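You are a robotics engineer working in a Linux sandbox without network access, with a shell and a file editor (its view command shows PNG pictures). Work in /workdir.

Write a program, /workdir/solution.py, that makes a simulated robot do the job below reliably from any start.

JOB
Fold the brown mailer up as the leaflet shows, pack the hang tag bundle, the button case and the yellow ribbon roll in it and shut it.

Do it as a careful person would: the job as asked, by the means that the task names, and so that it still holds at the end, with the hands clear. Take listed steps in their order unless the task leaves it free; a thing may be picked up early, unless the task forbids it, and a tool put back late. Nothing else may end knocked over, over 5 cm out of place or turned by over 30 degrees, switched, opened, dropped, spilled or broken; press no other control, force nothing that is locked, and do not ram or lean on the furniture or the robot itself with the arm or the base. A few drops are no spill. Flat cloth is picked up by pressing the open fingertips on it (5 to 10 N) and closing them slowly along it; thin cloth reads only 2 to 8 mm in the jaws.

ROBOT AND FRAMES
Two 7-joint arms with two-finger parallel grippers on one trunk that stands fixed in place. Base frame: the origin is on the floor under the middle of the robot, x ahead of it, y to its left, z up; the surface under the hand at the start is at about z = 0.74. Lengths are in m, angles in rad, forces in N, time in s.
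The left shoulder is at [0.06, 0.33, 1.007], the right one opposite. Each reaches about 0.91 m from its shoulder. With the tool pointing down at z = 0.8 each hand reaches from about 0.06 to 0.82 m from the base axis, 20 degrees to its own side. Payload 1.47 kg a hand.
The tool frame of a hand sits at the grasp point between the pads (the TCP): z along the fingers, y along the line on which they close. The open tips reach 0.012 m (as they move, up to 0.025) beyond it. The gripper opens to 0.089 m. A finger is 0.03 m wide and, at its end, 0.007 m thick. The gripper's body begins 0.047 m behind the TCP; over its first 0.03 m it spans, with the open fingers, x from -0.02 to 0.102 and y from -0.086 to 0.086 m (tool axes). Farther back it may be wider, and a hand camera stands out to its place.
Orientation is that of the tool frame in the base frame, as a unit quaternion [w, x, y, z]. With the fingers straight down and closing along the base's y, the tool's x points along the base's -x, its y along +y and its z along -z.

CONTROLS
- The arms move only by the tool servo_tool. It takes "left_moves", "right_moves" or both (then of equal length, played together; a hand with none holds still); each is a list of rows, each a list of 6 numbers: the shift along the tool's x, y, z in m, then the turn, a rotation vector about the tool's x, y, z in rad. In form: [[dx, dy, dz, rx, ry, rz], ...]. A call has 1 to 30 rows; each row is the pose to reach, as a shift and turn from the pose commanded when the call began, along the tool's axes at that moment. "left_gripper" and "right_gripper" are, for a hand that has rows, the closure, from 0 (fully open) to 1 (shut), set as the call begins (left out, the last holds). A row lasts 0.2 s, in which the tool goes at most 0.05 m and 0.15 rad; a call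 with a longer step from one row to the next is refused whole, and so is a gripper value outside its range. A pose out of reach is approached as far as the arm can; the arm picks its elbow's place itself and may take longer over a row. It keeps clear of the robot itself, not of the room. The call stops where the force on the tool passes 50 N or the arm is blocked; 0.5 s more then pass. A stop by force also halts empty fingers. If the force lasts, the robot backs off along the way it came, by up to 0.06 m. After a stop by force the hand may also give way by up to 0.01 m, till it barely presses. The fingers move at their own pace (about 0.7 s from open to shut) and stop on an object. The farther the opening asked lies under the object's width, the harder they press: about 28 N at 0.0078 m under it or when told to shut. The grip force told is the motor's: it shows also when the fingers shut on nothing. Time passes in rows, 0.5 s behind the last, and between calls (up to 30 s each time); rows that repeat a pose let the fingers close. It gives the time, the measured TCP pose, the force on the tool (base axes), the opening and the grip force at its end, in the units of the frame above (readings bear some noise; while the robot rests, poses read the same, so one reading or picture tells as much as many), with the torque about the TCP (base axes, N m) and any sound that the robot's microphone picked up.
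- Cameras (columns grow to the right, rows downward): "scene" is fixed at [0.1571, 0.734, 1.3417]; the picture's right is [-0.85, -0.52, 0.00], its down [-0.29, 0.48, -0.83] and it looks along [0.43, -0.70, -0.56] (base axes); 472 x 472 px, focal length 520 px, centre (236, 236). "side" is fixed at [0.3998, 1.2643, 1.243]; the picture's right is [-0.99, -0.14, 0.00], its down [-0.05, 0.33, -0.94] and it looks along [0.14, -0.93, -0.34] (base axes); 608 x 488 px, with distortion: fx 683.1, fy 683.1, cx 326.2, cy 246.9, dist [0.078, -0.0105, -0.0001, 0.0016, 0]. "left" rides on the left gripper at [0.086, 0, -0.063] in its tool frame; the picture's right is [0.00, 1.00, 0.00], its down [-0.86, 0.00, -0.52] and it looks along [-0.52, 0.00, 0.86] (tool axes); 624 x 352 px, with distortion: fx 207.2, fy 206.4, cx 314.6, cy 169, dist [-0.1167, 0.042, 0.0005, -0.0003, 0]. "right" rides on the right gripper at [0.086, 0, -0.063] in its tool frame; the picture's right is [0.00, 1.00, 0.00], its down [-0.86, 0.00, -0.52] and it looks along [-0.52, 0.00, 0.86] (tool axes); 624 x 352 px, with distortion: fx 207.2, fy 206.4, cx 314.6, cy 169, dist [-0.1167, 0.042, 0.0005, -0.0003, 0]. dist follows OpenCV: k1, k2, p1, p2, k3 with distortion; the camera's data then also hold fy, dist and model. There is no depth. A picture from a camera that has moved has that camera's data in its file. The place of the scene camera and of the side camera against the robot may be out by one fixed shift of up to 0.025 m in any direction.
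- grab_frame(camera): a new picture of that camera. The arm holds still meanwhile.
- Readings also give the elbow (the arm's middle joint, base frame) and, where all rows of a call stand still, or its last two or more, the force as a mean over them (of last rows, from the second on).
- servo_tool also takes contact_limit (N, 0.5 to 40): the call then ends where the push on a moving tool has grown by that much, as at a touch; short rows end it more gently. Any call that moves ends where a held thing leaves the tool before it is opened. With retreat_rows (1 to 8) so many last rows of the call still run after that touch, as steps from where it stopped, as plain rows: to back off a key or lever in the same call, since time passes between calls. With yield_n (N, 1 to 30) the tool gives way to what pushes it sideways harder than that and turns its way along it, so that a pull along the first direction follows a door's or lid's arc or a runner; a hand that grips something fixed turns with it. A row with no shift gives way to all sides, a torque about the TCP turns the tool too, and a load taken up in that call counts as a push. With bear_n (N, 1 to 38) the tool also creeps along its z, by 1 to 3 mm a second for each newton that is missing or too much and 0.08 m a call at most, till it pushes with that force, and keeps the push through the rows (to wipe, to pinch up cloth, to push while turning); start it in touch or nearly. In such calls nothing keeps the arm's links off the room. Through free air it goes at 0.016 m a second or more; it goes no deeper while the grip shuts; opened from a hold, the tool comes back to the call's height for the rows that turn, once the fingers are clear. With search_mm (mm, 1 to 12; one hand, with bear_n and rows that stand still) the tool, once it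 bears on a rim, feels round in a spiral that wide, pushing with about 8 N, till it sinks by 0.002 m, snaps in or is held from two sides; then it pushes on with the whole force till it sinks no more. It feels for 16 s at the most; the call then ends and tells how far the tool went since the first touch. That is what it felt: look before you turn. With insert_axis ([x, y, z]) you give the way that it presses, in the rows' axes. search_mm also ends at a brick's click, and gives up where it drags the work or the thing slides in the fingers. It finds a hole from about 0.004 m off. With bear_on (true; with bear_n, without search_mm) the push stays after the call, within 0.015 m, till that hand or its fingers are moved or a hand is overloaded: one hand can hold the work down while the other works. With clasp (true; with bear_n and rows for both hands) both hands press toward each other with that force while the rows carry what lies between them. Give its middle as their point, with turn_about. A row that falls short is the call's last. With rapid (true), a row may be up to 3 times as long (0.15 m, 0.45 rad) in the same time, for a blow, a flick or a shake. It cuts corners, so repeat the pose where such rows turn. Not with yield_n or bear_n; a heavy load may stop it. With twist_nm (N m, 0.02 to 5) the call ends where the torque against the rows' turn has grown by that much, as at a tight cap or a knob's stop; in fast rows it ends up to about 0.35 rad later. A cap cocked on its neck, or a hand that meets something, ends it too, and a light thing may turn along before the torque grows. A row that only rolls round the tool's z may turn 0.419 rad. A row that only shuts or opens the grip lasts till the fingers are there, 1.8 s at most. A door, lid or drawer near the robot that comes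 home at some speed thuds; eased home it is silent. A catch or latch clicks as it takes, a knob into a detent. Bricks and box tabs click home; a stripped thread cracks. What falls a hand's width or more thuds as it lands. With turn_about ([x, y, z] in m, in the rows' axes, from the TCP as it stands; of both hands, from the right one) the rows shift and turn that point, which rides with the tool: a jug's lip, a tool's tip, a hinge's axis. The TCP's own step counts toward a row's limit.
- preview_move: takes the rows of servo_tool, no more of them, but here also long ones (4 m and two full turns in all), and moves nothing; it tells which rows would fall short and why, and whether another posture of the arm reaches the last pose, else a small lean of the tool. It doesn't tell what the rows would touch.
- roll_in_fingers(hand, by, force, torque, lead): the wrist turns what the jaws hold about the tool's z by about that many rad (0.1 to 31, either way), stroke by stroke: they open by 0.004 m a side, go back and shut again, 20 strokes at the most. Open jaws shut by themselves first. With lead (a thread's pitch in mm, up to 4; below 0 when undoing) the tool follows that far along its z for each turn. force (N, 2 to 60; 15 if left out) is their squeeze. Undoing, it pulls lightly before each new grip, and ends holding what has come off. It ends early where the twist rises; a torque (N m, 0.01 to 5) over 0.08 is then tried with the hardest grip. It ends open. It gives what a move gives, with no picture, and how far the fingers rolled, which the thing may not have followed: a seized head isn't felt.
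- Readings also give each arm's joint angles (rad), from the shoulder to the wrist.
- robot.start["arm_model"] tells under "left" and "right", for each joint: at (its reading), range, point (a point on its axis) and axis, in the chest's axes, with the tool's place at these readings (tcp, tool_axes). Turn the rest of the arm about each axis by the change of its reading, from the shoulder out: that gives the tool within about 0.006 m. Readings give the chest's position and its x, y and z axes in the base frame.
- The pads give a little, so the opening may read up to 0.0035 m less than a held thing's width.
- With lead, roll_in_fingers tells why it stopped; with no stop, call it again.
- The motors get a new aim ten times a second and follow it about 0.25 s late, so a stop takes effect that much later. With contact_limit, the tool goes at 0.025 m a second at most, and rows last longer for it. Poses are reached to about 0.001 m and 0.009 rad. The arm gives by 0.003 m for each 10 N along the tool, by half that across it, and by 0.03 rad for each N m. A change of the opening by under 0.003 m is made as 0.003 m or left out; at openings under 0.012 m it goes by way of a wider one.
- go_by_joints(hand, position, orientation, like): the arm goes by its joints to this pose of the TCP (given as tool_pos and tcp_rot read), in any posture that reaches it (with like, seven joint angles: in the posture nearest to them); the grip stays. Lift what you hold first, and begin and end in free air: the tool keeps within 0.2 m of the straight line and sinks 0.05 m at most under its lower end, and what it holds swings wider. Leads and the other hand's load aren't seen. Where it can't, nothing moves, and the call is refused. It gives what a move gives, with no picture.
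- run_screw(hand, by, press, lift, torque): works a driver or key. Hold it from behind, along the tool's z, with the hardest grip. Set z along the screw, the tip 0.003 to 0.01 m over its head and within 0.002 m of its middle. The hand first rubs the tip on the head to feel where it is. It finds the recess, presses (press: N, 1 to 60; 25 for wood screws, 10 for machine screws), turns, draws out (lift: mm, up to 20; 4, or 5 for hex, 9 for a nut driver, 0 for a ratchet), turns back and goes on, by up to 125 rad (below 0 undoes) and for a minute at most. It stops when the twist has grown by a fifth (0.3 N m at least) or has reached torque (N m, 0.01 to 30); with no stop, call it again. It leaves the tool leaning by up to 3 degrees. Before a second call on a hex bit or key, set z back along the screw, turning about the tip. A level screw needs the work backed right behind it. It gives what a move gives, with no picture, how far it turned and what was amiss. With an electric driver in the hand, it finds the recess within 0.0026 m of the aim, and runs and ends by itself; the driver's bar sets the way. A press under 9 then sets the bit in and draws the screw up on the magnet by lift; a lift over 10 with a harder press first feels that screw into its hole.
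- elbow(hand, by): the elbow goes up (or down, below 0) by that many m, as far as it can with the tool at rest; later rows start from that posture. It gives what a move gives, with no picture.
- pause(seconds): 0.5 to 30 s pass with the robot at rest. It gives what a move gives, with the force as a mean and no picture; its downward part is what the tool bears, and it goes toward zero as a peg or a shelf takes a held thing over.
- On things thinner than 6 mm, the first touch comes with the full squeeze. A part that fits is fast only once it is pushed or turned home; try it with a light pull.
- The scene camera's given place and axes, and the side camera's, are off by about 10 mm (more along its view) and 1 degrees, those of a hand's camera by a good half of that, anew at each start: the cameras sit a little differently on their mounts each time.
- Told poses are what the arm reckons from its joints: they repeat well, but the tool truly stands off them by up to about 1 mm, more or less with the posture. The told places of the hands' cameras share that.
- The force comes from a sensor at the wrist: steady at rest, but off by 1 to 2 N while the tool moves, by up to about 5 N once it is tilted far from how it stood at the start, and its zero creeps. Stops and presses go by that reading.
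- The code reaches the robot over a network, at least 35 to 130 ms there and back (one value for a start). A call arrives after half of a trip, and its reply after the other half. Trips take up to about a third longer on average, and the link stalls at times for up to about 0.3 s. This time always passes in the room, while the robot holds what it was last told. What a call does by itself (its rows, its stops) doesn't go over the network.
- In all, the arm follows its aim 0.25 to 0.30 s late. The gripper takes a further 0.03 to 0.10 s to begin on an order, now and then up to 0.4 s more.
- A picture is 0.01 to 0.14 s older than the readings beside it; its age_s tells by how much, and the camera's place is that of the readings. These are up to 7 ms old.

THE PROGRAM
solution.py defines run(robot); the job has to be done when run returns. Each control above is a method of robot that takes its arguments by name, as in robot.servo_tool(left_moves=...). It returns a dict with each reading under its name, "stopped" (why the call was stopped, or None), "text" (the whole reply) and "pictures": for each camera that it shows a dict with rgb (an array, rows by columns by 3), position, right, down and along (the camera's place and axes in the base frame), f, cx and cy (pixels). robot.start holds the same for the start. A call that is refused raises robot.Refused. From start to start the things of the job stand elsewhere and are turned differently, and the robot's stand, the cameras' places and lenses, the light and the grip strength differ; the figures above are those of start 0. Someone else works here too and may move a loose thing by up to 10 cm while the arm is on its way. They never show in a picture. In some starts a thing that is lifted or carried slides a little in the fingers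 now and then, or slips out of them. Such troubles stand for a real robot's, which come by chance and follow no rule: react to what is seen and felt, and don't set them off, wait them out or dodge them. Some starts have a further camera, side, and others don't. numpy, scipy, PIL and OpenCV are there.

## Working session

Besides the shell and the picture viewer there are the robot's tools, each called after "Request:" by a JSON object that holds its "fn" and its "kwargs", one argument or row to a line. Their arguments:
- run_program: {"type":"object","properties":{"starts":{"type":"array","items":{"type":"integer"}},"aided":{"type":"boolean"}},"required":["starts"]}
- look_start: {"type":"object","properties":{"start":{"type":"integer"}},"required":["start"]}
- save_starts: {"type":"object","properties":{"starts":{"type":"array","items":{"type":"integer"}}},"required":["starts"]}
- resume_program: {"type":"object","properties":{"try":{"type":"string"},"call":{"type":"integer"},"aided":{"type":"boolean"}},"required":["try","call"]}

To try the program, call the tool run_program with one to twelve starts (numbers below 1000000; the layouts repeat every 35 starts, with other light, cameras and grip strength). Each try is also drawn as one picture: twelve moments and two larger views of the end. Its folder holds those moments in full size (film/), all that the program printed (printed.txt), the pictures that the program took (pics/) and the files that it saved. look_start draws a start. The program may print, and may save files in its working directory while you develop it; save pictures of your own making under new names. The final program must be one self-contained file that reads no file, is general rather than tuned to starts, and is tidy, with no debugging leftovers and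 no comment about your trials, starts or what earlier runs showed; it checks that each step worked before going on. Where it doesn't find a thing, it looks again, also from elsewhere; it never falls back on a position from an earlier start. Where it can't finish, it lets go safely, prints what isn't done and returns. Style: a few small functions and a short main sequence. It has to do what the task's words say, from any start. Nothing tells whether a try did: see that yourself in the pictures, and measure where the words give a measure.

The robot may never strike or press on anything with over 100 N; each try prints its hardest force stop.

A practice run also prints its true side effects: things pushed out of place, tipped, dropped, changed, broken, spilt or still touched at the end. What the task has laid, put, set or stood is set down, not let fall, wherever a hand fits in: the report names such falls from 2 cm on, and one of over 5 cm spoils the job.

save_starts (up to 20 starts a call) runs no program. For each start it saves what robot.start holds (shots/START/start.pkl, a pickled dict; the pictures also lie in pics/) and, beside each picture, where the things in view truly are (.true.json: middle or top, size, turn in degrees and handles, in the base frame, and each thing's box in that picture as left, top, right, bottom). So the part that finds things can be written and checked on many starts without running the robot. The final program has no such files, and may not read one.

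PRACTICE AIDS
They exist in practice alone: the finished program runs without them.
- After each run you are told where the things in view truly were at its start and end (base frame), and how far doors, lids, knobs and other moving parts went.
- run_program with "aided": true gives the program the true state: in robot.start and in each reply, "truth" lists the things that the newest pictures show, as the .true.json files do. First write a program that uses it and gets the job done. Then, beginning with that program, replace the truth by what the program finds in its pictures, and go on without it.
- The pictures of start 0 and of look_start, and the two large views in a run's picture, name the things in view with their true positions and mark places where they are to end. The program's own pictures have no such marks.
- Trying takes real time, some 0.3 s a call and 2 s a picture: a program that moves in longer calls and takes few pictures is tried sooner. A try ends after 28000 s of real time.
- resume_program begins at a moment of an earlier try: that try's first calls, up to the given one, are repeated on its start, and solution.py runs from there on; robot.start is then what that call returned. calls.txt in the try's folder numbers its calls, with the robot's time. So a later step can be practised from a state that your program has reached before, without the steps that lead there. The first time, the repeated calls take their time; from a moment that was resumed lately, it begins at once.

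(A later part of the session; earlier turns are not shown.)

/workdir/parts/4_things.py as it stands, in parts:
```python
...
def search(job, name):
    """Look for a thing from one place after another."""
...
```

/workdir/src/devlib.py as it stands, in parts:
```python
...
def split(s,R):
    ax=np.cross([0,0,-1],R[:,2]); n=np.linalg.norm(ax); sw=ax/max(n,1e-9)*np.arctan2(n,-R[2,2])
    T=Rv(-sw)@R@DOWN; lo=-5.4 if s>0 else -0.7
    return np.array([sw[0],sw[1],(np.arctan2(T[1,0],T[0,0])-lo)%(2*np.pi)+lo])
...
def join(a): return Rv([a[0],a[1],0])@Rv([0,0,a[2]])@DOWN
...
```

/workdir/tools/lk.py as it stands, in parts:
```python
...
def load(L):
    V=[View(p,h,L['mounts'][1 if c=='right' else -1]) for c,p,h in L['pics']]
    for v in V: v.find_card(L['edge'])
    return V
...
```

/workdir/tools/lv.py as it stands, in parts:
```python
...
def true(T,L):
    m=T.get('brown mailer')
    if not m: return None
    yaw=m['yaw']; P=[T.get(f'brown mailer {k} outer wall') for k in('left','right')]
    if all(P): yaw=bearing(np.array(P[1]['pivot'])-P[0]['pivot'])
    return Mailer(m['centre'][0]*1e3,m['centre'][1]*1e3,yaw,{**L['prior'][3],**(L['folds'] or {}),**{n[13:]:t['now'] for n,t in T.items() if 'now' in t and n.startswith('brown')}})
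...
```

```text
truly, parts that move: brown mailer tuck flap turns from 90 (shut) to 0 (open) degrees: -0 at the start, -0 to 114.5 on the way, 89.4 at the end; brown mailer lid turns from 90 (shut) to 0 (open) degrees: -0 at the start, -12.3 to 90.2 on the way, 90.2 at the end; brown mailer left lid wing turns from 90 (shut) to 0 (open) degrees: 0 at the start, -1 to 93.9 on the way, 88 at the end; brown mailer right lid wing turns from 90 (shut) to 0 (open) degrees: 0 at the start, 0 to 94.7 on the way, 89 at the end; brown mailer right inner wall turns from 90 (shut) to 0 (open) degrees: 0 at the start, 0 to 110.1 on the way, 87.1 at the end; brown mailer right wall top turns from 90 (shut) to 0 (open) degrees: 0 at the start, -0.5 to 93.9 on the way, 92.2 at the end; brown mailer back wall turns from 90 (shut) to 0 (open) degrees: -0 at the start, -0.6 to 91.8 on the way, 91.2 at the end; brown mailer right outer wall turns from 90 (shut) to 0 (open) degrees: -0 at the start, -1.3 to 90.4 on the way, 89.6 at the end
The mailer is folded, packed and shut.

start 399: the program ran to its end; ended at 988 s after 430 calls; force stops 0; side effects: none; picture: runs/062_start399/film.png
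truly, at the start (base frame, m): brown mailer middle [0.408, 0.008, 0.741], turned -116.0 degrees; hang tag bundle middle [0.439, -0.361, 0.748], turned -133.0 degrees; brown mailer inside top [0.412, 0.006, 0.743], turned -116.0 degrees; button case middle [0.405, 0.381, 0.748], turned 52.0 degrees; yellow ribbon roll middle [0.617, -0.273, 0.748], turned -139.0 degrees; brown mailer left outer wall middle [0.464, 0.12, 0.741], turned to -0.0 degrees (shut 90.0, open 0.0); brown mailer left wall top middle [0.479, 0.151, 0.741], turned to 0.0 degrees (shut 90.0, open 0.0); brown mailer left front ear middle [0.38, 0.151, 0.741], turned to -0.0 degrees (shut 90.0, open 0.0); brown mailer left inner wall middle [0.495, 0.181, 0.741], turned to 0.0 degrees (shut 90.0, open 0.0); brown mailer left back ear middle [0.54, 0.072, 0.741], turned to 0.0 degrees (shut 90.0, open 0.0); brown mailer right inner wall middle [0.321, -0.166, 0.741], turned to 0.0 degrees (shut 90.0, open 0.0); brown mailer right back ear middle [0.436, -0.136, 0.741], turned to 0.0 degrees (shut 90.0, open 0.0); brown mailer right wall top middle [0.337, -0.135, 0.741], turned to 0.0 degrees (shut 90.0, open 0.0); brown mailer front wall middle [0.327, 0.048, 0.741], turned to 0.0 degrees (shut 90.0, open 0.0); brown mailer back wall middle [0.489, -0.033, 0.741], turned to -0.0 degrees (shut 90.0, open 0.0); brown mailer right outer wall middle [0.352, -0.104, 0.741], turned to -0.0 degrees (shut 90.0, open 0.0)
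truly, at the end (base frame, m): brown mailer middle [0.507, 0.023, 0.741], turned -88.0 degrees; hang tag bundle middle [0.513, 0.022, 0.751], turned 2.0 degrees; brown mailer inside top [0.511, 0.023, 0.743], turned -88.0 degrees; button case middle [0.512, 0.022, 0.767], turned 2.0 degrees; yellow ribbon roll middle [0.507, 0.022, 0.784], turned -55.0 degrees; brown mailer left wall top middle [0.504, 0.113, 0.804], turned to 93.7 degrees (shut 90.0, open 0.0); brown mailer right wall top middle [0.51, -0.068, 0.804], turned to 92.3 degrees (shut 90.0, open 0.0); brown mailer left lid wing middle [0.505, 0.105, 0.779], turned to 89.0 degrees (shut 90.0, open 0.0); brown mailer right lid wing middle [0.51, -0.06, 0.779], turned to 89.0 degrees (shut 90.0, open 0.0); brown mailer lid middle [0.507, 0.023, 0.803], turned to 90.5 degrees (shut 90.0, open 0.0); brown mailer left outer wall middle [0.504, 0.116, 0.773], turned to 89.6 degrees (shut 90.0, open 0.0); brown mailer right outer wall middle [0.511, -0.071, 0.773], turned to 89.6 degrees (shut 90.0, open 0.0); brown mailer left inner wall middle [0.504, 0.109, 0.773], turned to 85.7 degrees (shut 90.0, open 0.0); brown mailer right inner wall middle [0.51, -0.064, 0.773], turned to 87.1 degrees (shut 90.0, open 0.0); brown mailer right front ear middle [0.477, -0.069, 0.772], turned to 89.5 degrees (shut 90.0, open 0.0); brown mailer left back ear middle [0.536, 0.114, 0.771], turned to 89.5 degrees (shut 90.0, open 0.0)
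truly, parts that move: brown mailer left outer wall turns from 90 (shut) to 0 (open) degrees: -0 at the start, -0.1 to 90.4 on the way, 89.6 at the end; brown mailer left wall top turns from 90 (shut) to 0 (open) degrees: 0 at the start, -0.5 to 99.5 on the way, 93.7 at the end; brown mailer left front ear turns from 90 (shut) to 0 (open) degrees: -0 at the start, -6.2 to 146.5 on the way, 89.5 at the end; brown mailer left inner wall turns from 90 (shut) to 0 (open) degrees: 0 at the start, 0 to 109.8 on the way, 85.7 at the end; brown mailer left back ear turns from 90 (shut) to 0 (open) degrees: 0 at the start, -1.2 to 148.8 on the way, 89.5 at the end; brown mailer right inner wall turns from 90 (shut) to 0 (open) degrees: 0 at the start, 0 to 108.9 on the way, 87.1 at the end; brown mailer right back ear turns from 90 (shut) to 0 (open) degrees: 0 at the start, -4 to 147.4 on the way, 89.5 at the end; brown mailer right wall top turns from 90 (shut) to 0 (open) degrees: 0 at the start, -0.6 to 96.8 on the way, 92.3 at the end
The mailer is folded, packed and shut.

start 435: the program ran to its end; ended at 1026 s after 451 calls; force stops 0; side effects: none; picture: runs/062_start435/film.png
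truly, at the start (base frame, m): brown mailer middle [0.369, 0.089, 0.741], turned -82.0 degrees; hang tag bundle middle [0.73, -0.176, 0.748], turned 133.0 degrees; brown mailer inside top [0.373, 0.09, 0.743], turned -82.0 degrees; button case middle [0.657, 0.405, 0.748], turned -66.0 degrees; yellow ribbon roll middle [0.718, -0.009, 0.748], turned 98.0 degrees; brown mailer left back ear middle [0.441, 0.217, 0.741], turned to 0.0 degrees (shut 90.0, open 0.0); brown mailer left lid wing middle [0.532, 0.22, 0.741], turned to 0.0 degrees (shut 90.0, open 0.0); brown mailer left wall top middle [0.346, 0.248, 0.741], turned to 0.0 degrees (shut 90.0, open 0.0); brown mailer left outer wall middle [0.351, 0.213, 0.741], turned to -0.0 degrees (shut 90.0, open 0.0); brown mailer left inner wall middle [0.341, 0.281, 0.741], turned to 0.0 degrees (shut 90.0, open 0.0); brown mailer back wall middle [0.459, 0.102, 0.741], turned to -0.0 degrees (shut 90.0, open 0.0); brown mailer lid middle [0.547, 0.115, 0.741], turned to -0.0 degrees (shut 90.0, open 0.0); brown mailer tuck flap middle [0.631, 0.128, 0.741], turned to -0.0 degrees (shut 90.0, open 0.0); brown mailer right inner wall middle [0.397, -0.103, 0.741], turned to 0.0 degrees (shut 90.0, open 0.0); brown mailer left front ear middle [0.264, 0.191, 0.741], turned to -0.0 degrees (shut 90.0, open 0.0); brown mailer right wall top middle [0.392, -0.069, 0.741], turned to 0.0 degrees (shut 90.0, open 0.0)
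truly, at the end (base frame, m): brown mailer middle [0.504, 0.024, 0.741], turned -91.0 degrees; hang tag bundle middle [0.501, 0.021, 0.751], turned -179.0 degrees; brown mailer inside top [0.508, 0.024, 0.743], turned -91.0 degrees; button case middle [0.513, 0.023, 0.767], turned -180.0 degrees; yellow ribbon roll middle [0.507, 0.022, 0.784], turned 179.0 degrees; brown mailer left wall top middle [0.505, 0.114, 0.804], turned to 94.9 degrees (shut 90.0, open 0.0); brown mailer right wall top middle [0.502, -0.066, 0.804], turned to 92.2 degrees (shut 90.0, open 0.0); brown mailer left lid wing middle [0.505, 0.107, 0.78], turned to 88.0 degrees (shut 90.0, open 0.0); brown mailer right lid wing middle [0.503, -0.058, 0.78], turned to 89.0 degrees (shut 90.0, open 0.0); brown mailer lid middle [0.504, 0.024, 0.803], turned to 90.2 degrees (shut 90.0, open 0.0); brown mailer left outer wall middle [0.505, 0.117, 0.773], turned to 89.6 degrees (shut 90.0, open 0.0); brown mailer right outer wall middle [0.502, -0.07, 0.773], turned to 89.6 degrees (shut 90.0, open 0.0); brown mailer left inner wall middle [0.505, 0.111, 0.773], turned to 85.4 degrees (shut 90.0, open 0.0); brown mailer right inner wall middle [0.503, -0.062, 0.773], turned to 87.2 degrees (shut 90.0, open 0.0); brown mailer left front ear middle [0.472, 0.115, 0.772], turned to 89.5 degrees (shut 90.0, open 0.0); brown mailer right front ear middle [0.469, -0.066, 0.772], turned to 89.5 degrees (shut 90.0, open 0.0)
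truly, parts that move: brown mailer left back ear turns from 90 (shut) to 0 (open) degrees: 0 at the start, -1.2 to 150.5 on the way, 89.5 at the end; brown mailer left lid wing turns from 90 (shut) to 0 (open) degrees: 0 at the start, 0 to 93.3 on the way, 88 at the end; brown mailer left wall top turns from 90 (shut) to 0 (open) degrees: 0 at the start, -0.4 to 99.5 on the way, 94.9 at the end; brown mailer left outer wall turns from 90 (shut) to 0 (open) degrees: -0 at the start, -0.1 to 90.4 on the way, 89.6 at the end; brown mailer left inner wall turns from 90 (shut) to 0 (open) degrees: 0 at the start, 0 to 108.1 on the way, 85.4 at the end; brown mailer back wall turns from 90 (shut) to 0 (open) degrees: -0 at the start, -0.7 to 91.2 on the way, 91.2 at the end; brown mailer lid turns from 90 (shut) to 0 (open) degrees: -0 at the start, -12.9 to 90.2 on the way, 90.2 at the end; brown mailer tuck flap turns from 90 (shut) to 0 (open) degrees: -0 at the start, -0 to 114.7 on the way, 89.4 at the end
The mailer is folded, packed and shut.

start 471: the program ran to its end; ended at 923 s after 404 calls; force stops 0; side effects: none; picture: runs/062_start471/film.png
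truly, at the start (base frame, m): brown mailer middle [0.549, -0.023, 0.741], turned -74.0 degrees; hang tag bundle middle [0.757, -0.37, 0.748], turned -51.0 degrees; brown mailer inside top [0.553, -0.022, 0.743], turned -74.0 degrees; button case middle [0.704, 0.373, 0.748], turned -82.0 degrees; yellow ribbon roll middle [0.533, -0.42, 0.748], turned 37.0 degrees; brown mailer left front ear middle [0.43, 0.063, 0.741], turned to -0.0 degrees (shut 90.0, open 0.0); brown mailer left wall top middle [0.504, 0.13, 0.741], turned to 0.0 degrees (shut 90.0, open 0.0); brown mailer left outer wall middle [0.513, 0.097, 0.741], turned to -0.0 degrees (shut 90.0, open 0.0); brown mailer left inner wall middle [0.494, 0.163, 0.741], turned to 0.0 degrees (shut 90.0, open 0.0); brown mailer right front ear middle [0.496, -0.16, 0.741], turned to -0.0 degrees (shut 90.0, open 0.0); brown mailer right inner wall middle [0.604, -0.209, 0.741], turned to 0.0 degrees (shut 90.0, open 0.0); brown mailer right wall top middle [0.594, -0.177, 0.741], turned to 0.0 degrees (shut 90.0, open 0.0); brown mailer left back ear middle [0.601, 0.113, 0.741], turned to 0.0 degrees (shut 90.0, open 0.0); brown mailer front wall middle [0.462, -0.049, 0.741], turned to 0.0 degrees (shut 90.0, open 0.0); brown mailer right outer wall middle [0.584, -0.143, 0.741], turned to -0.0 degrees (shut 90.0, open 0.0); brown mailer back wall middle [0.636, 0.003, 0.741], turned to -0.0 degrees (shut 90.0, open 0.0)
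truly, at the end (base frame, m): brown mailer middle [0.516, 0.02, 0.741], turned -91.0 degrees; hang tag bundle middle [0.519, 0.018, 0.751], turned 0.0 degrees; brown mailer inside top [0.52, 0.02, 0.743], turned -91.0 degrees; button case middle [0.521, 0.018, 0.767], turned 179.0 degrees; yellow ribbon roll middle [0.512, 0.019, 0.784], turned 122.0 degrees; brown mailer left wall top middle [0.517, 0.11, 0.804], turned to 93.7 degrees (shut 90.0, open 0.0); brown mailer right wall top middle [0.514, -0.07, 0.804], turned to 91.8 degrees (shut 90.0, open 0.0); brown mailer left lid wing middle [0.518, 0.102, 0.779], turned to 89.0 degrees (shut 90.0, open 0.0); brown mailer right lid wing middle [0.515, -0.062, 0.779], turned to 89.0 degrees (shut 90.0, open 0.0); brown mailer lid middle [0.516, 0.02, 0.802], turned to 91.0 degrees (shut 90.0, open 0.0); brown mailer left outer wall middle [0.517, 0.114, 0.773], turned to 89.6 degrees (shut 90.0, open 0.0); brown mailer right outer wall middle [0.514, -0.073, 0.773], turned to 89.6 degrees (shut 90.0, open 0.0); brown mailer right inner wall middle [0.514, -0.066, 0.773], turned to 87.6 degrees (shut 90.0, open 0.0); brown mailer left inner wall middle [0.517, 0.106, 0.773], turned to 85.6 degrees (shut 90.0, open 0.0); brown mailer left front ear middle [0.484, 0.111, 0.772], turned to 89.5 degrees (shut 90.0, open 0.0); brown mailer right front ear middle [0.481, -0.069, 0.772], turned to 89.5 degrees (shut 90.0, open 0.0)
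truly, parts that move: brown mailer left front ear turns from 90 (shut) to 0 (open) degrees: -0 at the start, -5.9 to 147.5 on the way, 89.5 at the end; brown mailer left wall top turns from 90 (shut) to 0 (open) degrees: 0 at the start, -0.4 to 99.4 on the way, 93.7 at the end; brown mailer left outer wall turns from 90 (shut) to 0 (open) degrees: -0 at the start, -0 to 90.4 on the way, 89.6 at the end; brown mailer left inner wall turns from 90 (shut) to 0 (open) degrees: 0 at the start, 0 to 108.8 on the way, 85.6 at the end; brown mailer right front ear turns from 90 (shut) to 0 (open) degrees: -0 at the start, -5.9 to 144.8 on the way, 89.5 at the end; brown mailer right inner wall turns from 90 (shut) to 0 (open) degrees: 0 at the start, 0 to 110.4 on the way, 87.6 at the end; brown mailer right wall top turns from 90 (shut) to 0 (open) degrees: 0 at the start, -0.5 to 95.8 on the way, 91.8 at the end; brown mailer left back ear turns from 90 (shut) to 0 (open) degrees: 0 at the start, -1.2 to 149.9 on the way, 89.5 at the end
The mailer is folded, packed and shut.

start 507: the program ran to its end; ended at 953 s after 396 calls; force stops 0; side effects: none; picture: runs/062_start507/film.png
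truly, at the start (base frame, m): brown mailer middle [0.447, 0.245, 0.741], turned -128.0 degrees; hang tag bundle middle [0.425, -0.044, 0.748], turned -29.0 degrees; brown mailer inside top [0.451, 0.242, 0.743], turned -128.0 degrees; button case middle [0.562, 0.52, 0.748], turned 62.0 degrees; yellow ribbon roll middle [0.433, -0.17, 0.748], turned -86.0 degrees; brown mailer right lid wing middle [0.526, 0.052, 0.741], turned to 0.0 degrees (shut 90.0, open 0.0); brown mailer right back ear middle [0.447, 0.098, 0.741], turned to 0.0 degrees (shut 90.0, open 0.0); brown mailer left front ear middle [0.448, 0.391, 0.741], turned to -0.0 degrees (shut 90.0, open 0.0); brown mailer right inner wall middle [0.329, 0.091, 0.741], turned to 0.0 degrees (shut 90.0, open 0.0); brown mailer right wall top middle [0.35, 0.118, 0.741], turned to 0.0 degrees (shut 90.0, open 0.0); brown mailer left wall top middle [0.545, 0.372, 0.741], turned to 0.0 degrees (shut 90.0, open 0.0); brown mailer left inner wall middle [0.566, 0.399, 0.741], turned to 0.0 degrees (shut 90.0, open 0.0); brown mailer left outer wall middle [0.524, 0.344, 0.741], turned to -0.0 degrees (shut 90.0, open 0.0); brown mailer right outer wall middle [0.371, 0.146, 0.741], turned to -0.0 degrees (shut 90.0, open 0.0); brown mailer front wall middle [0.376, 0.3, 0.741], turned to 0.0 degrees (shut 90.0, open 0.0); brown mailer lid middle [0.59, 0.135, 0.741], turned to -0.0 degrees (shut 90.0, open 0.0)
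truly, at the end (base frame, m): brown mailer middle [0.509, 0.022, 0.741], turned -90.0 degrees; hang tag bundle middle [0.509, 0.022, 0.751], turned 1.0 degrees; brown mailer inside top [0.513, 0.022, 0.743], turned -90.0 degrees; button case middle [0.507, 0.021, 0.767], turned -180.0 degrees; yellow ribbon roll middle [0.502, 0.021, 0.784], turned 4.0 degrees; brown mailer right wall top middle [0.51, -0.068, 0.805], turned to 87.4 degrees (shut 90.0, open 0.0); brown mailer left wall top middle [0.508, 0.112, 0.804], turned to 94.9 degrees (shut 90.0, open 0.0); brown mailer left lid wing middle [0.508, 0.105, 0.78], turned to 88.0 degrees (shut 90.0, open 0.0); brown mailer right lid wing middle [0.51, -0.06, 0.78], turned to 89.0 degrees (shut 90.0, open 0.0); brown mailer lid middle [0.509, 0.022, 0.803], turned to 90.0 degrees (shut 90.0, open 0.0); brown mailer left outer wall middle [0.508, 0.116, 0.773], turned to 89.6 degrees (shut 90.0, open 0.0); brown mailer right outer wall middle [0.51, -0.071, 0.773], turned to 89.6 degrees (shut 90.0, open 0.0); brown mailer right inner wall middle [0.51, -0.064, 0.774], turned to 91.9 degrees (shut 90.0, open 0.0); brown mailer left inner wall middle [0.508, 0.109, 0.773], turned to 85.4 degrees (shut 90.0, open 0.0); brown mailer left front ear middle [0.475, 0.112, 0.772], turned to 89.5 degrees (shut 90.0, open 0.0); brown mailer right front ear middle [0.476, -0.068, 0.772], turned to 89.5 degrees (shut 90.0, open 0.0)
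truly, parts that move: brown mailer right lid wing turns from 90 (shut) to 0 (open) degrees: 0 at the start, -0.1 to 93.3 on the way, 89 at the end; brown mailer right back ear turns from 90 (shut) to 0 (open) degrees: 0 at the start, -3.9 to 146.1 on the way, 89.5 at the end; brown mailer left front ear turns from 90 (shut) to 0 (open) degrees: -0 at the start, -6.1 to 147.8 on the way, 89.5 at the end; brown mailer right inner wall turns from 90 (shut) to 0 (open) degrees: 0 at the start, 0 to 109.3 on the way, 91.9 at the end; brown mailer right wall top turns from 90 (shut) to 0 (open) degrees: 0 at the start, -0.6 to 93.7 on the way, 87.4 at the end; brown mailer left wall top turns from 90 (shut) to 0 (open) degrees: 0 at the start, -0.5 to 99.5 on the way, 94.9 at the end; brown mailer left inner wall turns from 90 (shut) to 0 (open) degrees: 0 at the start, 0 to 108.3 on the way, 85.4 at the end; brown mailer left outer wall turns from 90 (shut) to 0 (open) degrees: -0 at the start, -0.1 to 90.4 on the way, 89.6 at the end
The mailer is folded, packed and shut.
```

```bash
cd /workdir; cat > tools/seq.py <<'E'
"""seq.py RUN: time between looks, p = single picture"""
import glob,sys
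for d in sorted(glob.glob(f'/workdir/runs/{sys.argv[1]}*')):
    L=[l.split() for l in open(d+'/calls.txt')]
    s='';i=0;last=0;out=[]
    while i<len(L):
        if L[i][3]=='grab_frame':
            if i+1<len(L) and L[i+1][3]=='grab_frame':
                t=float(L[i][1]); out.append(f'{s}[{t-last:.0f}'+(f'@{i+2}' if sys.argv[2:] else '')+']'); s=''; last=t; i+=1
            else: s+='p'
        i+=1
    print(d.split('start')[1],' '.join(out))
E
mv tools/seq.py tools/gaps.py; python3 tools/gaps.py 062; python3 tools/gaps.py 062_start325 x;python3 tools/gaps.py 062_start214 x;python3 tools/gaps.py 062_start251 x; grep -v -E 's (servo_tool|grab_frame|go_by_joints|elbow)$' runs/062_start{214,251,325}/calls.txt; ls runs/062_start325/pics | grep png | tail -8; ls runs/062_start325/film
```

```text
106 [3] [14] pppppppppp[114] [28] [36] [44] [45] [49] [16] [59] [60] [91] [35] [81] pp[44] pp[47] pp[46] [6] [38] [81] [52]
142 [3] [12] pppppp[66] [25] [35] [41] [43] [48] [16] [62] [60] [88] [36] [81] pp[44] pp[45] pp[46] [5] [40] [79] [52]
178 [2] [12] pppppppppppp[124] [30] [35] [41] [45] [47] [16] [58] [62] [85] [37] [81] pp[44] pp[48] pp[46] [6] [39] [84] [54]
214 [3] [14] pppppp[68] [33] [34] [23] [35] [41] [43] [47] [16] [62] [60] [87] [35] [80] pp[46] pp[46] pp[45] [6] [40] [83] [54]
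251 [3] [12] pppppp[72] [43] [27] [24] [23] [22] [35] [41] [45] [47] [17] [61] [59] [86] [35] [80] pp[45] pp[46] pp[42] [3] [36] [79] [52]
288 [3] [14] ppppppppp[108] [25] [35] [41] [43] [48] [16] [62] [63] [90] [33] [84] pp[44] pp[47] pp[46] [6] [39] [80] [53]
325 [3] [14] ppppppppp[97] [35] [36] [42] [44] [49] [17] [62] [62] [86] [34] [83] pp[44] pp[48] pp[45] [4] [38] [82] [54]
361 [3] [10] pppppppp[86] [32] [30] [23] [35] [41] [44] [47] [16] [61] [60] [85] [32] [79] p[13] pp[44] pp[44] pp[46] [6] [39] [18] [81] [51]
399 [3] [14] pppppppppppp[134] [28] [34] [42] [42] [46] [17] [61] [59] [86] [35] [79] pp[44] pp[44] pp[44] [6] [39] [79] [52]
435 [3] [14] ppppppppp[108] [24] [34] [42] [42] [46] [17] [60] [62] [84] [35] [79] pp[33] pppppp[59] pp[44] pp[46] [5] [39] [18] [80] [52]
471 [3] [11] ppppppp[50] [26] [34] [40] [42] [47] [16] [60] [61] [108] [33] [84] pp[44] pp[44] pp[45] [6] [39] [80] [50]
507 [8] [14] pppppp[76] [33] [35] [42] [45] [48] [17] [60] [61] [89] [35] [79] pp[44] pp[51] pp[43] [4] [38] [78] [51]
325 [3@4] [14@10] ppppppppp[97@61] [35@75] [36@89] [42@106] [44@122] [49@139] [17@148] [62@171] [62@194] [86@231] [34@245] [83@280] pp[44@299] pp[48@319] pp[45@338] [4@341] [38@356] [82@389] [54@407]
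214 [3@4] [14@10] pppppp[68@46] [33@60] [34@74] [23@85] [35@99] [41@116] [43@132] [47@148] [16@157] [62@180] [60@203] [87@241] [35@256] [80@291] pp[46@311] pp[46@331] pp[45@351] [6@355] [40@371] [83@404] [54@422]
251 [3@4] [12@9] pppppp[72@48] [43@64] [27@76] [24@88] [23@99] [22@110] [35@124] [41@141] [45@157] [47@174] [17@183] [61@206] [59@229] [86@266] [35@281] [80@316] pp[45@337] pp[46@357] pp[42@376] [3@379] [36@394] [79@427] [52@446]
390_left.png
391_right.png
406_left.png
407_right.png
441_left.png
442_right.png
460_left.png
461_right.png
00_0s.png
01_43s.png
02_80s.png
03_107s.png
04_154s.png
05_223s.png
06_316s.png
07_443s.png
08_618s.png
09_728s.png
10_855s.png
11_980s.png
```

```bash
cd /workdir; python3 - <<'E'
import cv2,numpy as np
d='runs/062_start325/pics/'
rows=[]
for a,b in (('390_left','391_right'),('406_left','407_right'),('441_left','442_right'),('460_left','461_right')):
    rows.append(np.hstack([cv2.resize(cv2.imread(d+n+'.png')[50:250,212:432],None,fx=2,fy=2,interpolation=cv2.INTER_CUBIC) for n in (a,b)]))
im=np.vstack([np.hstack(rows[:2]),np.hstack(rows[2:])])
f=cv2.imread('runs/062_start325/film/11_980s.png'); print(f.shape)
cv2.imwrite('view/a.png',im)
E
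sed -n '389,410p' runs/062_start325/calls.txt | awk '{printf "%s:%s%s ",$1,$2,($4=="servo_tool"?"":"("substr($4,1,4)")")}'; echo; sed -n '378,396p' runs/062_start507/calls.txt | awk '{printf "%s:%s%s ",$1,$2,($4=="servo_tool"?"":"("substr($4,1,4)")")}'
```

```text
(400, 640, 3)
389:925.7(grab) 390:933.7 391:934.8 392:937.3 393:942.0 394:944.5 395:949.3 396:953.9 397:955.8 398:957.5 399:961.0 400:965.7 401:969.6 402:971.1 403:976.1 404:977.6 405:979.9 406:980.0(grab) 407:980.2(grab) 
378:901.8(grab) 379:908.5 380:909.5 381:911.9 382:916.6 383:919.0 384:923.7 385:927.3 386:929.1 387:930.7 388:934.2 389:938.8 390:942.6 391:944.0 392:948.7 393:950.2 394:952.6 395:952.7(grab) 396:952.8(grab) 
```

View /workdir/view/a.png

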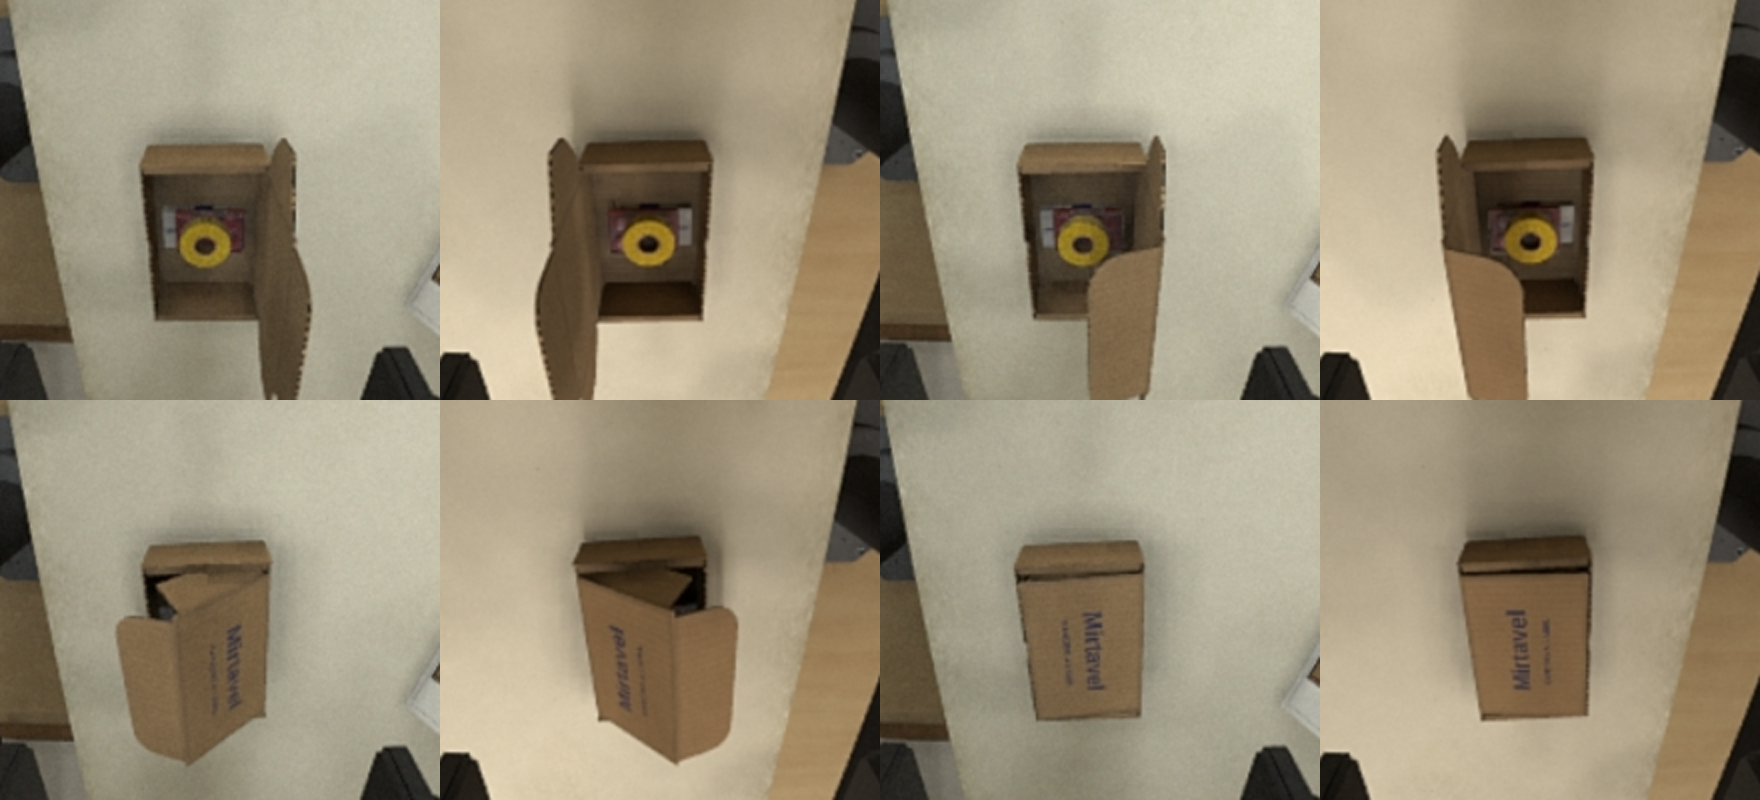

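View /workdir/runs/062_start325/film/11_980s.png

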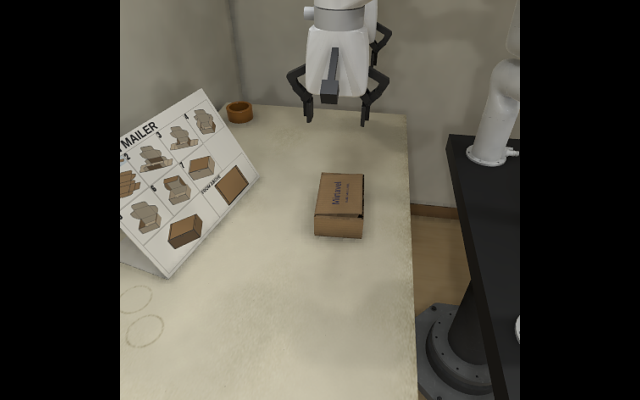

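```bash
cd /workdir; python3 - <<'E'
import json,glob
f=sorted(glob.glob('shots/0/pics/*scene.true.json') or glob.glob('shots/0/*scene*.true.json') or glob.glob('shots/*/*/*.true.json'))[0]
t=json.load(open(f)); t=t if isinstance(t,list) else t.get('things',t)
for x in t:
    if any(k in x['name'] for k in ('tag','case','ribbon','tuck')) or x['name']=='brown mailer': print({k:v for k,v in x.items() if k!='box'})
E
sed -n 1,103p parts/dev.py; ls runs/060_start17
```

```text
{'name': 'brown mailer', 'centre': [0.51, 0.151, 0.741], 'size': [0.186, 0.118, 0.003], 'yaw': -113.0, 'tilt': 0, 'foot_top_z': [0.74, 0.743]}
{'name': 'hang tag bundle', 'centre': [0.571, -0.22, 0.748], 'size': [0.082, 0.047, 0.016], 'yaw': 61.0, 'tilt': 0, 'foot_top_z': [0.74, 0.756]}
{'name': 'button case', 'centre': [0.631, 0.47, 0.748], 'size': [0.076, 0.052, 0.016], 'yaw': 97.0, 'tilt': 0, 'foot_top_z': [0.74, 0.756]}
{'name': 'yellow ribbon roll', 'centre': [0.761, -0.196, 0.748], 'size': [0.054, 0.054, 0.017], 'yaw': -1.0, 'tilt': 0, 'foot_top_z': [0.74, 0.757]}


# ======================= development harness =======================
import sys as _sys, pickle as _pickle, time as _time
np.set_printoptions(suppress=True,precision=1,linewidth=220)
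_SH={'front wall':'F','back wall':'B','left front ear':'eLF','right front ear':'eRF','left back ear':'eLB','right back ear':'eRB','left outer wall':'Lo','left wall top':'Lt','left inner wall':'Li','right outer wall':'Ro','right wall top':'Rt','right inner wall':'Ri','lid':'lid','tuck flap':'tuck','left lid wing':'wL','right lid wing':'wR'}
_D=dict(T={},fresh={},n=0,job=None,log=[],looks=[],pics=[],states=[],seen={})
def _note(r):
    t=r.get('truth',[]); t=t['things'] if isinstance(t,dict) else t
    _D['fresh']={x['name']:x for x in t}; _D['T'].update(_D['fresh']); _D['seen'].update(_D['fresh'])
def _true(T):
    m=T.get('brown mailer')
    if not m: return None
    yaw=m['yaw']; P=[T.get(f'brown mailer {k} outer wall') for k in('left','right')]
    if all(P): yaw=bearing(np.array(P[1]['pivot'])-P[0]['pivot'])
    return Mailer(m['centre'][0]*1e3,m['centre'][1]*1e3,yaw),{n[13:]:t['now'] for n,t in T.items() if 'now' in t and n.startswith('brown')}
def _L(*a): _D['log'].append(' '.join(map(str,a)))
def _P(*a): _L(*a); print(*a)
_call=Arms.call
def _dcall(self,control,**k):
    r=_call(self,control,**k); _D['n']+=1; _note(r)
    if control=='grab_frame': _D['pics'].append((k['camera'],r['pictures'][k['camera']],self.pose(1 if k['camera']=='right' else -1)))
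    if r.get('stopped') or 'out of reach' in r['text']: _L('   !',control,r.get('stopped'),*[l[:300] for l in r['text'].split('\n') if 'out of reach' in l])
    if control=='go_by_joints': _L('   swing',k['hand'],np.round(r[k['hand']+'_joint angles'],1),r['clock'])
    if r.get('heard'): _L('   heard',r['heard'])
    return r
Arms.call=_dcall
_move=Arms.move
def _dmove(self,*a,**k):
    f=_sys._getframe(1)
    while f.f_code.co_name in('grip','enter'): f=f.f_back
    try: return _move(self,*a,**k)
    finally:
        b=_D['job'].box or Mailer(0,0,0); T=_D['fresh']; t=_true(T); s=''
        for h in HAND:
            p,R=self.pose(h); q=b.turn.T@(p+R@tip(self.width(h))-b.place); J=np.abs(self.reading[HAND[h]+'_joint angles'])
            if q[2]<250: s+=f" {HAND[h][0]}{np.round(q).astype(int)}F{b.turn.T@self.reading[HAND[h]+'_wrist_force']}w{self.width(h):.0f}"
            if J[[0,2,3,4,6]].max()>2.95 or J[1]>1.95: s+=f" J{HAND[h][0]}{np.round(self.reading[HAND[h]+'_joint angles'],1)}"
        if t: s+=f" m{np.round(b.turn.T@(t[0].place-b.place))[:2].astype(int)}y{wrap(t[0].yaw-b.yaw):.0f}t{T['brown mailer']['tilt']} "+' '.join(f"{_SH[n]}{v:.0f}" for n,v in sorted(t[1].items()) if abs(v-b.folds[n])>2.5)
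        if 'THINGS' in f.f_code.co_names or f.f_code.co_name in('over',): 
            n=f.f_locals.get('name'); x=T.get(n)
            if x: s+=f" @{np.round(np.array(x['centre'])*1e3-TABLE).astype(int)}y{x['yaw']:.0f}t{x['tilt']}"
        if f.f_code.co_name!='withdraw' or ' J' in s: _L(f"#{_D['n']} {f.f_code.co_name}:{f.f_lineno}{s}")
Arms.move=_dmove
_init=Job.__init__
def _dinit(self,robot):
    _init(self,robot); _D['job']=self; _note(robot.start)
    if RESUME:
        self.box=Mailer(*RESUME['box']); self.edge=RESUME['edge']; self.packed=RESUME['packed']
        self.things={n:(np.array(f[0]),f[1]) if f else None for n,f in RESUME['things'].items()}
        for s in HAND: self.mounts[s][:]=RESUME['mounts'][s]
Job.__init__=_dinit
def _report(self,tag,prior,folds,views):
    t=_true(_D['seen']); b=self.box
    _D['looks'].append(dict(tag=tag,prior=prior and (*prior.place[:2],prior.yaw,prior.folds),folds=folds,edge=self.edge,mounts={s:m.copy() for s,m in self.mounts.items()},pics=_D['pics'][-(4 if tag=='survey' else 2):],truth=dict(_D['seen'])))
    if not b: return
    s=f"  {tag} ({b.place[0]:.0f},{b.place[1]:.0f},{b.yaw:.0f})"+(f" o{overlap(b,views):.2f}" if views else '')
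    if t:
        s+=f" err{(b.place-t[0].place)[:2]}{wrap(b.yaw-t[0].yaw):.1f} "+' '.join(f"{_SH[n]}{b.folds[n]:.0f}/{v:.0f}" for n,v in t[1].items() if abs(v-b.folds[n])>4 or n in(folds or {}))
        if OVERRIDE and (tag!='survey'): self.box=Mailer(*t[0].place[:2],t[0].yaw,{**(prior.folds if prior else {}),**(folds or {}),**t[1]})
    else: s+=' '+' '.join(f"{_SH[n]}{b.folds[n]:.0f}" for n in folds or {})
    _L(s)
_look=Job.look
def _dlook(self,folds=None):
    prior=self.box; self.arms.withdraw(self.box.place); _D['seen']={}; v=None
    try: v=_look(self,folds)
    except Trouble as e:
        _P('  LOOK FAILED',e)
        if not OVERRIDE: raise
        v=self.card_views()
    finally: _report(self,'look',prior,folds,v)
    return v
Job.look=_dlook
_survey=Job.survey
def _dsurvey(self):
    try: _survey(self)
    finally:
        _report(self,'survey',None,None,None); _L(f'  edge {self.edge}',*self.mounts.values(),*[f"{n[:3]}{f[0][:2]}{f[1]:.0f}" if f else '-' for n,f in self.things.items()])
Job.survey=_dsurvey
_tinit=Trouble.__init__
def _dt(self,*a): _tinit(self,*a); _P(f"  #{_D['n']} TROUBLE",*a)
Trouble.__init__=_dt
_carry=carry_out
def carry_out(job,action,folds):
    k=[s[1] for s in STEPS].index(action)
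    if k<FIRST or k>LAST: return
    b=job.box
    _D['states'].append((k,_D['n'],b and dict(box=(float(b.place[0]),float(b.place[1]),float(b.yaw),{n:float(v) for n,v in b.folds.items()}),edge=float(job.edge),packed=list(job.packed),things={n:(f[0].tolist(),float(f[1])) if f else None for n,f in job.things.items()},mounts={s:m.tolist() for s,m in job.mounts.items()})))
    _L(f"== {k} {STEPS[k][0]} after call {_D['n']} clock {job.arms.reading['clock']} real {_time.time()-_D['t0']:.0f}")
    _carry(job,action,folds)
_run=run
def run(robot):
    _D['t0']=_time.time(); _D['n']=BASE
    try: _run(robot)
    finally:
        _L(f"end real {_time.time()-_D['t0']:.0f}")
        open('log.txt','w').write('\n'.join(_D['log'])+'\n'); _pickle.dump(_D['states'],open('states.pkl','wb')); _pickle.dump(_D['looks'],open('looks.pkl','wb'))
_spot=spot_again
def spot_again(job,side,name,place,yaw,distance):
    try: return _spot(job,side,name,place,yaw,distance)
    finally:
        f=job.things[name]; x=_D['T'].get(name)
        _L(f"   spot {name[:6]} moved {f and (f[0]-place)[:2]} turn {f and round(wrap(f[1]-yaw,0,180))}"+(f" err {(f[0]-1e3*np.array(x['centre']))[:2]}" if f and x else ''))
calls.txt
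film
film.png
log.txt
looks.pkl
pics
printed.txt
solution.py
states.pkl
```

```bash
cd /workdir; python3 - <<'E'
import pickle,glob,numpy as np,re
np.set_printoptions(suppress=True,precision=0,linewidth=200)
for d in sorted(glob.glob('runs/057_start*')+glob.glob('runs/060_start*')):
    LL=pickle.load(open(d+'/looks.pkl','rb')); out={n:[] for n in('hang tag bundle','button case','yellow ribbon roll')}; errs=[]; yaw0=None
    for i,L in enumerate(LL):
        T=L['truth']; m=T.get('brown mailer')
        if not m: continue
        a=np.radians(m['yaw']); ey=np.array([-np.sin(a),np.cos(a)]); first=False
        for n in out:
            if n in T and np.linalg.norm(np.subtract(T[n]['centre'],m['centre'])[:2])<0.06:
                if not out[n] and L['prior']: errs.append(round((np.array(L['prior'][:2])-1e3*np.array(m['centre'][:2]))@ey))
                v=round(1e3*np.subtract(T[n]['centre'],m['centre'])[:2]@ey)
                out[n].append(v)
                if n[0]=='h': yaw0=round((T[n]['yaw']-m['yaw']-90+90)%360-90)
    sp=[re.search(r'spot (\w+).*err (\[.*\])',l) for l in open(d+'/log.txt') if 'spot' in l]
    print(d[5:],'tagyaw',yaw0,'boxerr',errs,*[f'{n[:3]}{v[0]}>{v[-1]}' for n,v in out.items() if v])
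E
grep -E 'spot|lay_in|set_down' runs/060_start17/log.txt | tail -28 | cut -c1-170
```

```text
057_start1 tagyaw 0 boxerr [-1, -1, -1] han5>-1 but8>3 yel1>-5
057_start10 tagyaw 180 boxerr [2, 2, 1] han-4>-8 but9>4 yel1>-3
057_start11 tagyaw 2 boxerr [-1, -2, -2] han4>3 but7>6 yel0>-2
057_start14 tagyaw 0 boxerr [0, -1, -1] han6>2 but6>2 yel2>-2
057_start15 tagyaw 181 boxerr [0, 0, -1] han-5>-6 but9>8 yel1>0
057_start16 tagyaw -1 boxerr [0, 0, 0] han5>2 but9>5 yel0>-3
057_start2 tagyaw 178 boxerr [1, 1, 1] han-4>-7 but7>4 yel1>-2
057_start3 tagyaw 0 boxerr [1, 1, 1] han6>1 but12>6 yel1>-4
057_start4 tagyaw 180 boxerr [-1, -1, -2] han-8>-11 but4>0 yel-1>-5
057_start6 tagyaw 0 boxerr [-1, -1, -1] han6>4 but7>4 yel3>1
057_start7 tagyaw 1 boxerr [0, 0, 0] han5>-1 but8>2 yel3>-3
057_start8 tagyaw 180 boxerr [0, 0, 0] han-4>-9 but9>3 yel1>-4
060_start17 tagyaw 0 boxerr [0, 0, 0] han4>1 but6>1 yel1>-4
060_start18 tagyaw 1 boxerr [0, 0, 0] han1>-3 but9>5 yel-3>-7
060_start19 tagyaw 181 boxerr [-1, -1, -2] han-3>-4 but7>7 yel0>-1
060_start20 tagyaw 0 boxerr [0, -1, -1] han7>5 but7>3 yel1>-3
060_start21 tagyaw 1 boxerr [-1, -1, -1] han5>4 but7>5 yel0>-2
060_start22 tagyaw 1 boxerr [0, 0, 0] han9>8 but9>7 yel4>2
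060_start25 tagyaw 1 boxerr [-2, -1, -1] han5>1 but4>1 yel1>-2
060_start26 tagyaw -1 boxerr [0, 0, 0] han6>-1 but9>2 yel0>-7
060_start28 tagyaw 181 boxerr [0, 1, 0] han-5>-7 but6>4 yel1>-2
060_start29 tagyaw 1 boxerr [0, 0, 0] han6>6 but7>6 yel1>-1
060_start31 tagyaw 181 boxerr [0, 0, 1] han-6>-8 but7>5 yel0>-3
060_start34 tagyaw 179 boxerr [-2, -1, -1] han-7>-10 but3>-1 yel0>-5
   spot hang t moved [ 2.3 -2.1] turn -2 err [-1.6  0.8]
   spot hang t moved [ 1.7 -1.1] turn 1 err [ 0.1 -0.3]
#37 set_down:659 r[554 320   5]F[0.2 0.  0. ]w47 m[ 0 -1]y-0t0  @[ 367 -391    8]y-55t0
#38 set_down:661 r[554 319   7]F[ 0.3 -0.   0.3]w61 m[ 0 -1]y-0t0  @[ 367 -391    8]y-55t0
   spot hang t moved [ 0.3 -0.5] turn 2 err [-0.8  1.4]
   spot hang t moved [ 1.1 -1.1] turn -1 err [0.3 0.2]
#290 lay_in:728 r[260 -25  35]F[ 0.4 -0.  -0.3]w47 m[0 0]y-0t0 eRF90 Ri86 Rt93 @[ 492 -237   39]y-25t0
#291 lay_in:730 r[ 0 -4 84]F[ 0.5  0.1 -0.4]w47 m[0 0]y-0t0 eLF90 Li86 Lt93 eRF90 Ri86 Rt93 @[512  24  88]y0t0
#292 lay_in:732 r[ 0  2 25]F[ 0.2  0.4 -0.4]w47 m[0 0]y-0t0 eLF90 Li86 Lt93 eRF90 Ri86 Rt93 @[518  24  29]y0t0
#293 set_down:659 r[0 2 8]F[0.1 0.2 0.5]w47 m[0 0]y-0t0 eLF90 Li86 Lt93 eRF90 Ri86 Rt93 @[518  23  11]y0t0
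#294 set_down:661 r[ 0  2 10]F[0.3 0.4 0.3]w61 m[0 0]y-0t0 eLF90 Li86 Lt93 eRF90 Ri86 Rt93 @[518  23  11]y0t0
#295 lay_in:734 r[220 -59 144]F[-0.1  0.4 -0.1]w61 m[0 0]y-0t0 eRF90 Ri86 Rt93 @[518  23  11]y0t0
   spot button moved [4.1 3.5] turn 2 err [-0.5 -2.1]
   spot button moved [-1.4 -1.2] turn 0 err [-1.9 -3.3]
#313 lay_in:728 l[-260  -25   36]F[ 0.1 -0.1 -0.2]w52 m[0 0]y-0t0 eLF90 Li86 Lt93 @[491 284  39]y25t0
#314 lay_in:730 l[ 1 -4 85]F[ 0.2  0.3 -0.6]w52 m[0 0]y0t0 Li86 Lt93 eRF90 Ri86 Rt93 @[514  23  88]y0t0
#315 lay_in:732 l[ 0  2 42]F[-0.1  0.   0.2]w52 m[0 0]y0t0 Li86 Lt93 eRF90 Ri86 Rt93 @[520  23  45]y0t0
#316 set_down:659 l[ 0  2 24]F[0.2 0.2 0.4]w52 m[0 0]y0t0 Li86 Lt93 eRF90 Ri86 Rt93 @[520  23  27]y0t0
#317 set_down:661 l[ 0  2 27]F[0.3 0.1 0.1]w66 m[0 0]y0t0 Li86 Lt93 eRF90 Ri86 Rt93 @[520  22  27]y0t0
#318 lay_in:734 l[-220  -60  144]F[ 0.3  0.1 -0.3]w66 m[0 0]y-0t0 eLF90 Li86 Lt93 @[520  22  27]y0t0
   spot yellow moved [-0.3  0.6] turn -72 err [-0.2 -1. ]
   spot yellow moved [-1.3 -0. ] turn 16 err [-1.5 -1. ]
#335 lay_in:728 r[259 -25  36]F[0.2 0.1 0.3]w54 m[0 0]y-0t0 eRF90 Ri86 Rt93 @[ 489 -236   39]y-28t0
#336 lay_in:730 r[ 0 -5 84]F[0.2 0.2 0.3]w54 m[0 0]y0t0 eLF90 Li86 Lt93 eRF90 Ri86 Rt93 @[508  23  88]y-3t0
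#337 lay_in:732 r[ 0  2 58]F[0.  0.1 0.3]w54 m[0 0]y0t0 Li86 Lt93 eRF90 Ri86 Rt93 @[515  23  62]y-3t0
#338 set_down:659 r[-1  2 40]F[0.2 0.5 1.1]w54 m[0 0]y0t0 eLF90 Li86 Lt93 eRF90 Ri86 Rt93 @[515  24  44]y-3t0
#339 set_down:661 r[-1  2 43]F[0.4 0.4 0.6]w68 m[0 0]y0t0 Li86 Lt93 eRF90 Ri86 Rt93 @[515  24  44]y-3t0
#340 lay_in:734 r[221 -60 145]F[ 0.6 -0.   0.5]w68 m[0 0]y-0t0 eRF90 Ri86 Rt93 @[515  24  44]y-3t0
```

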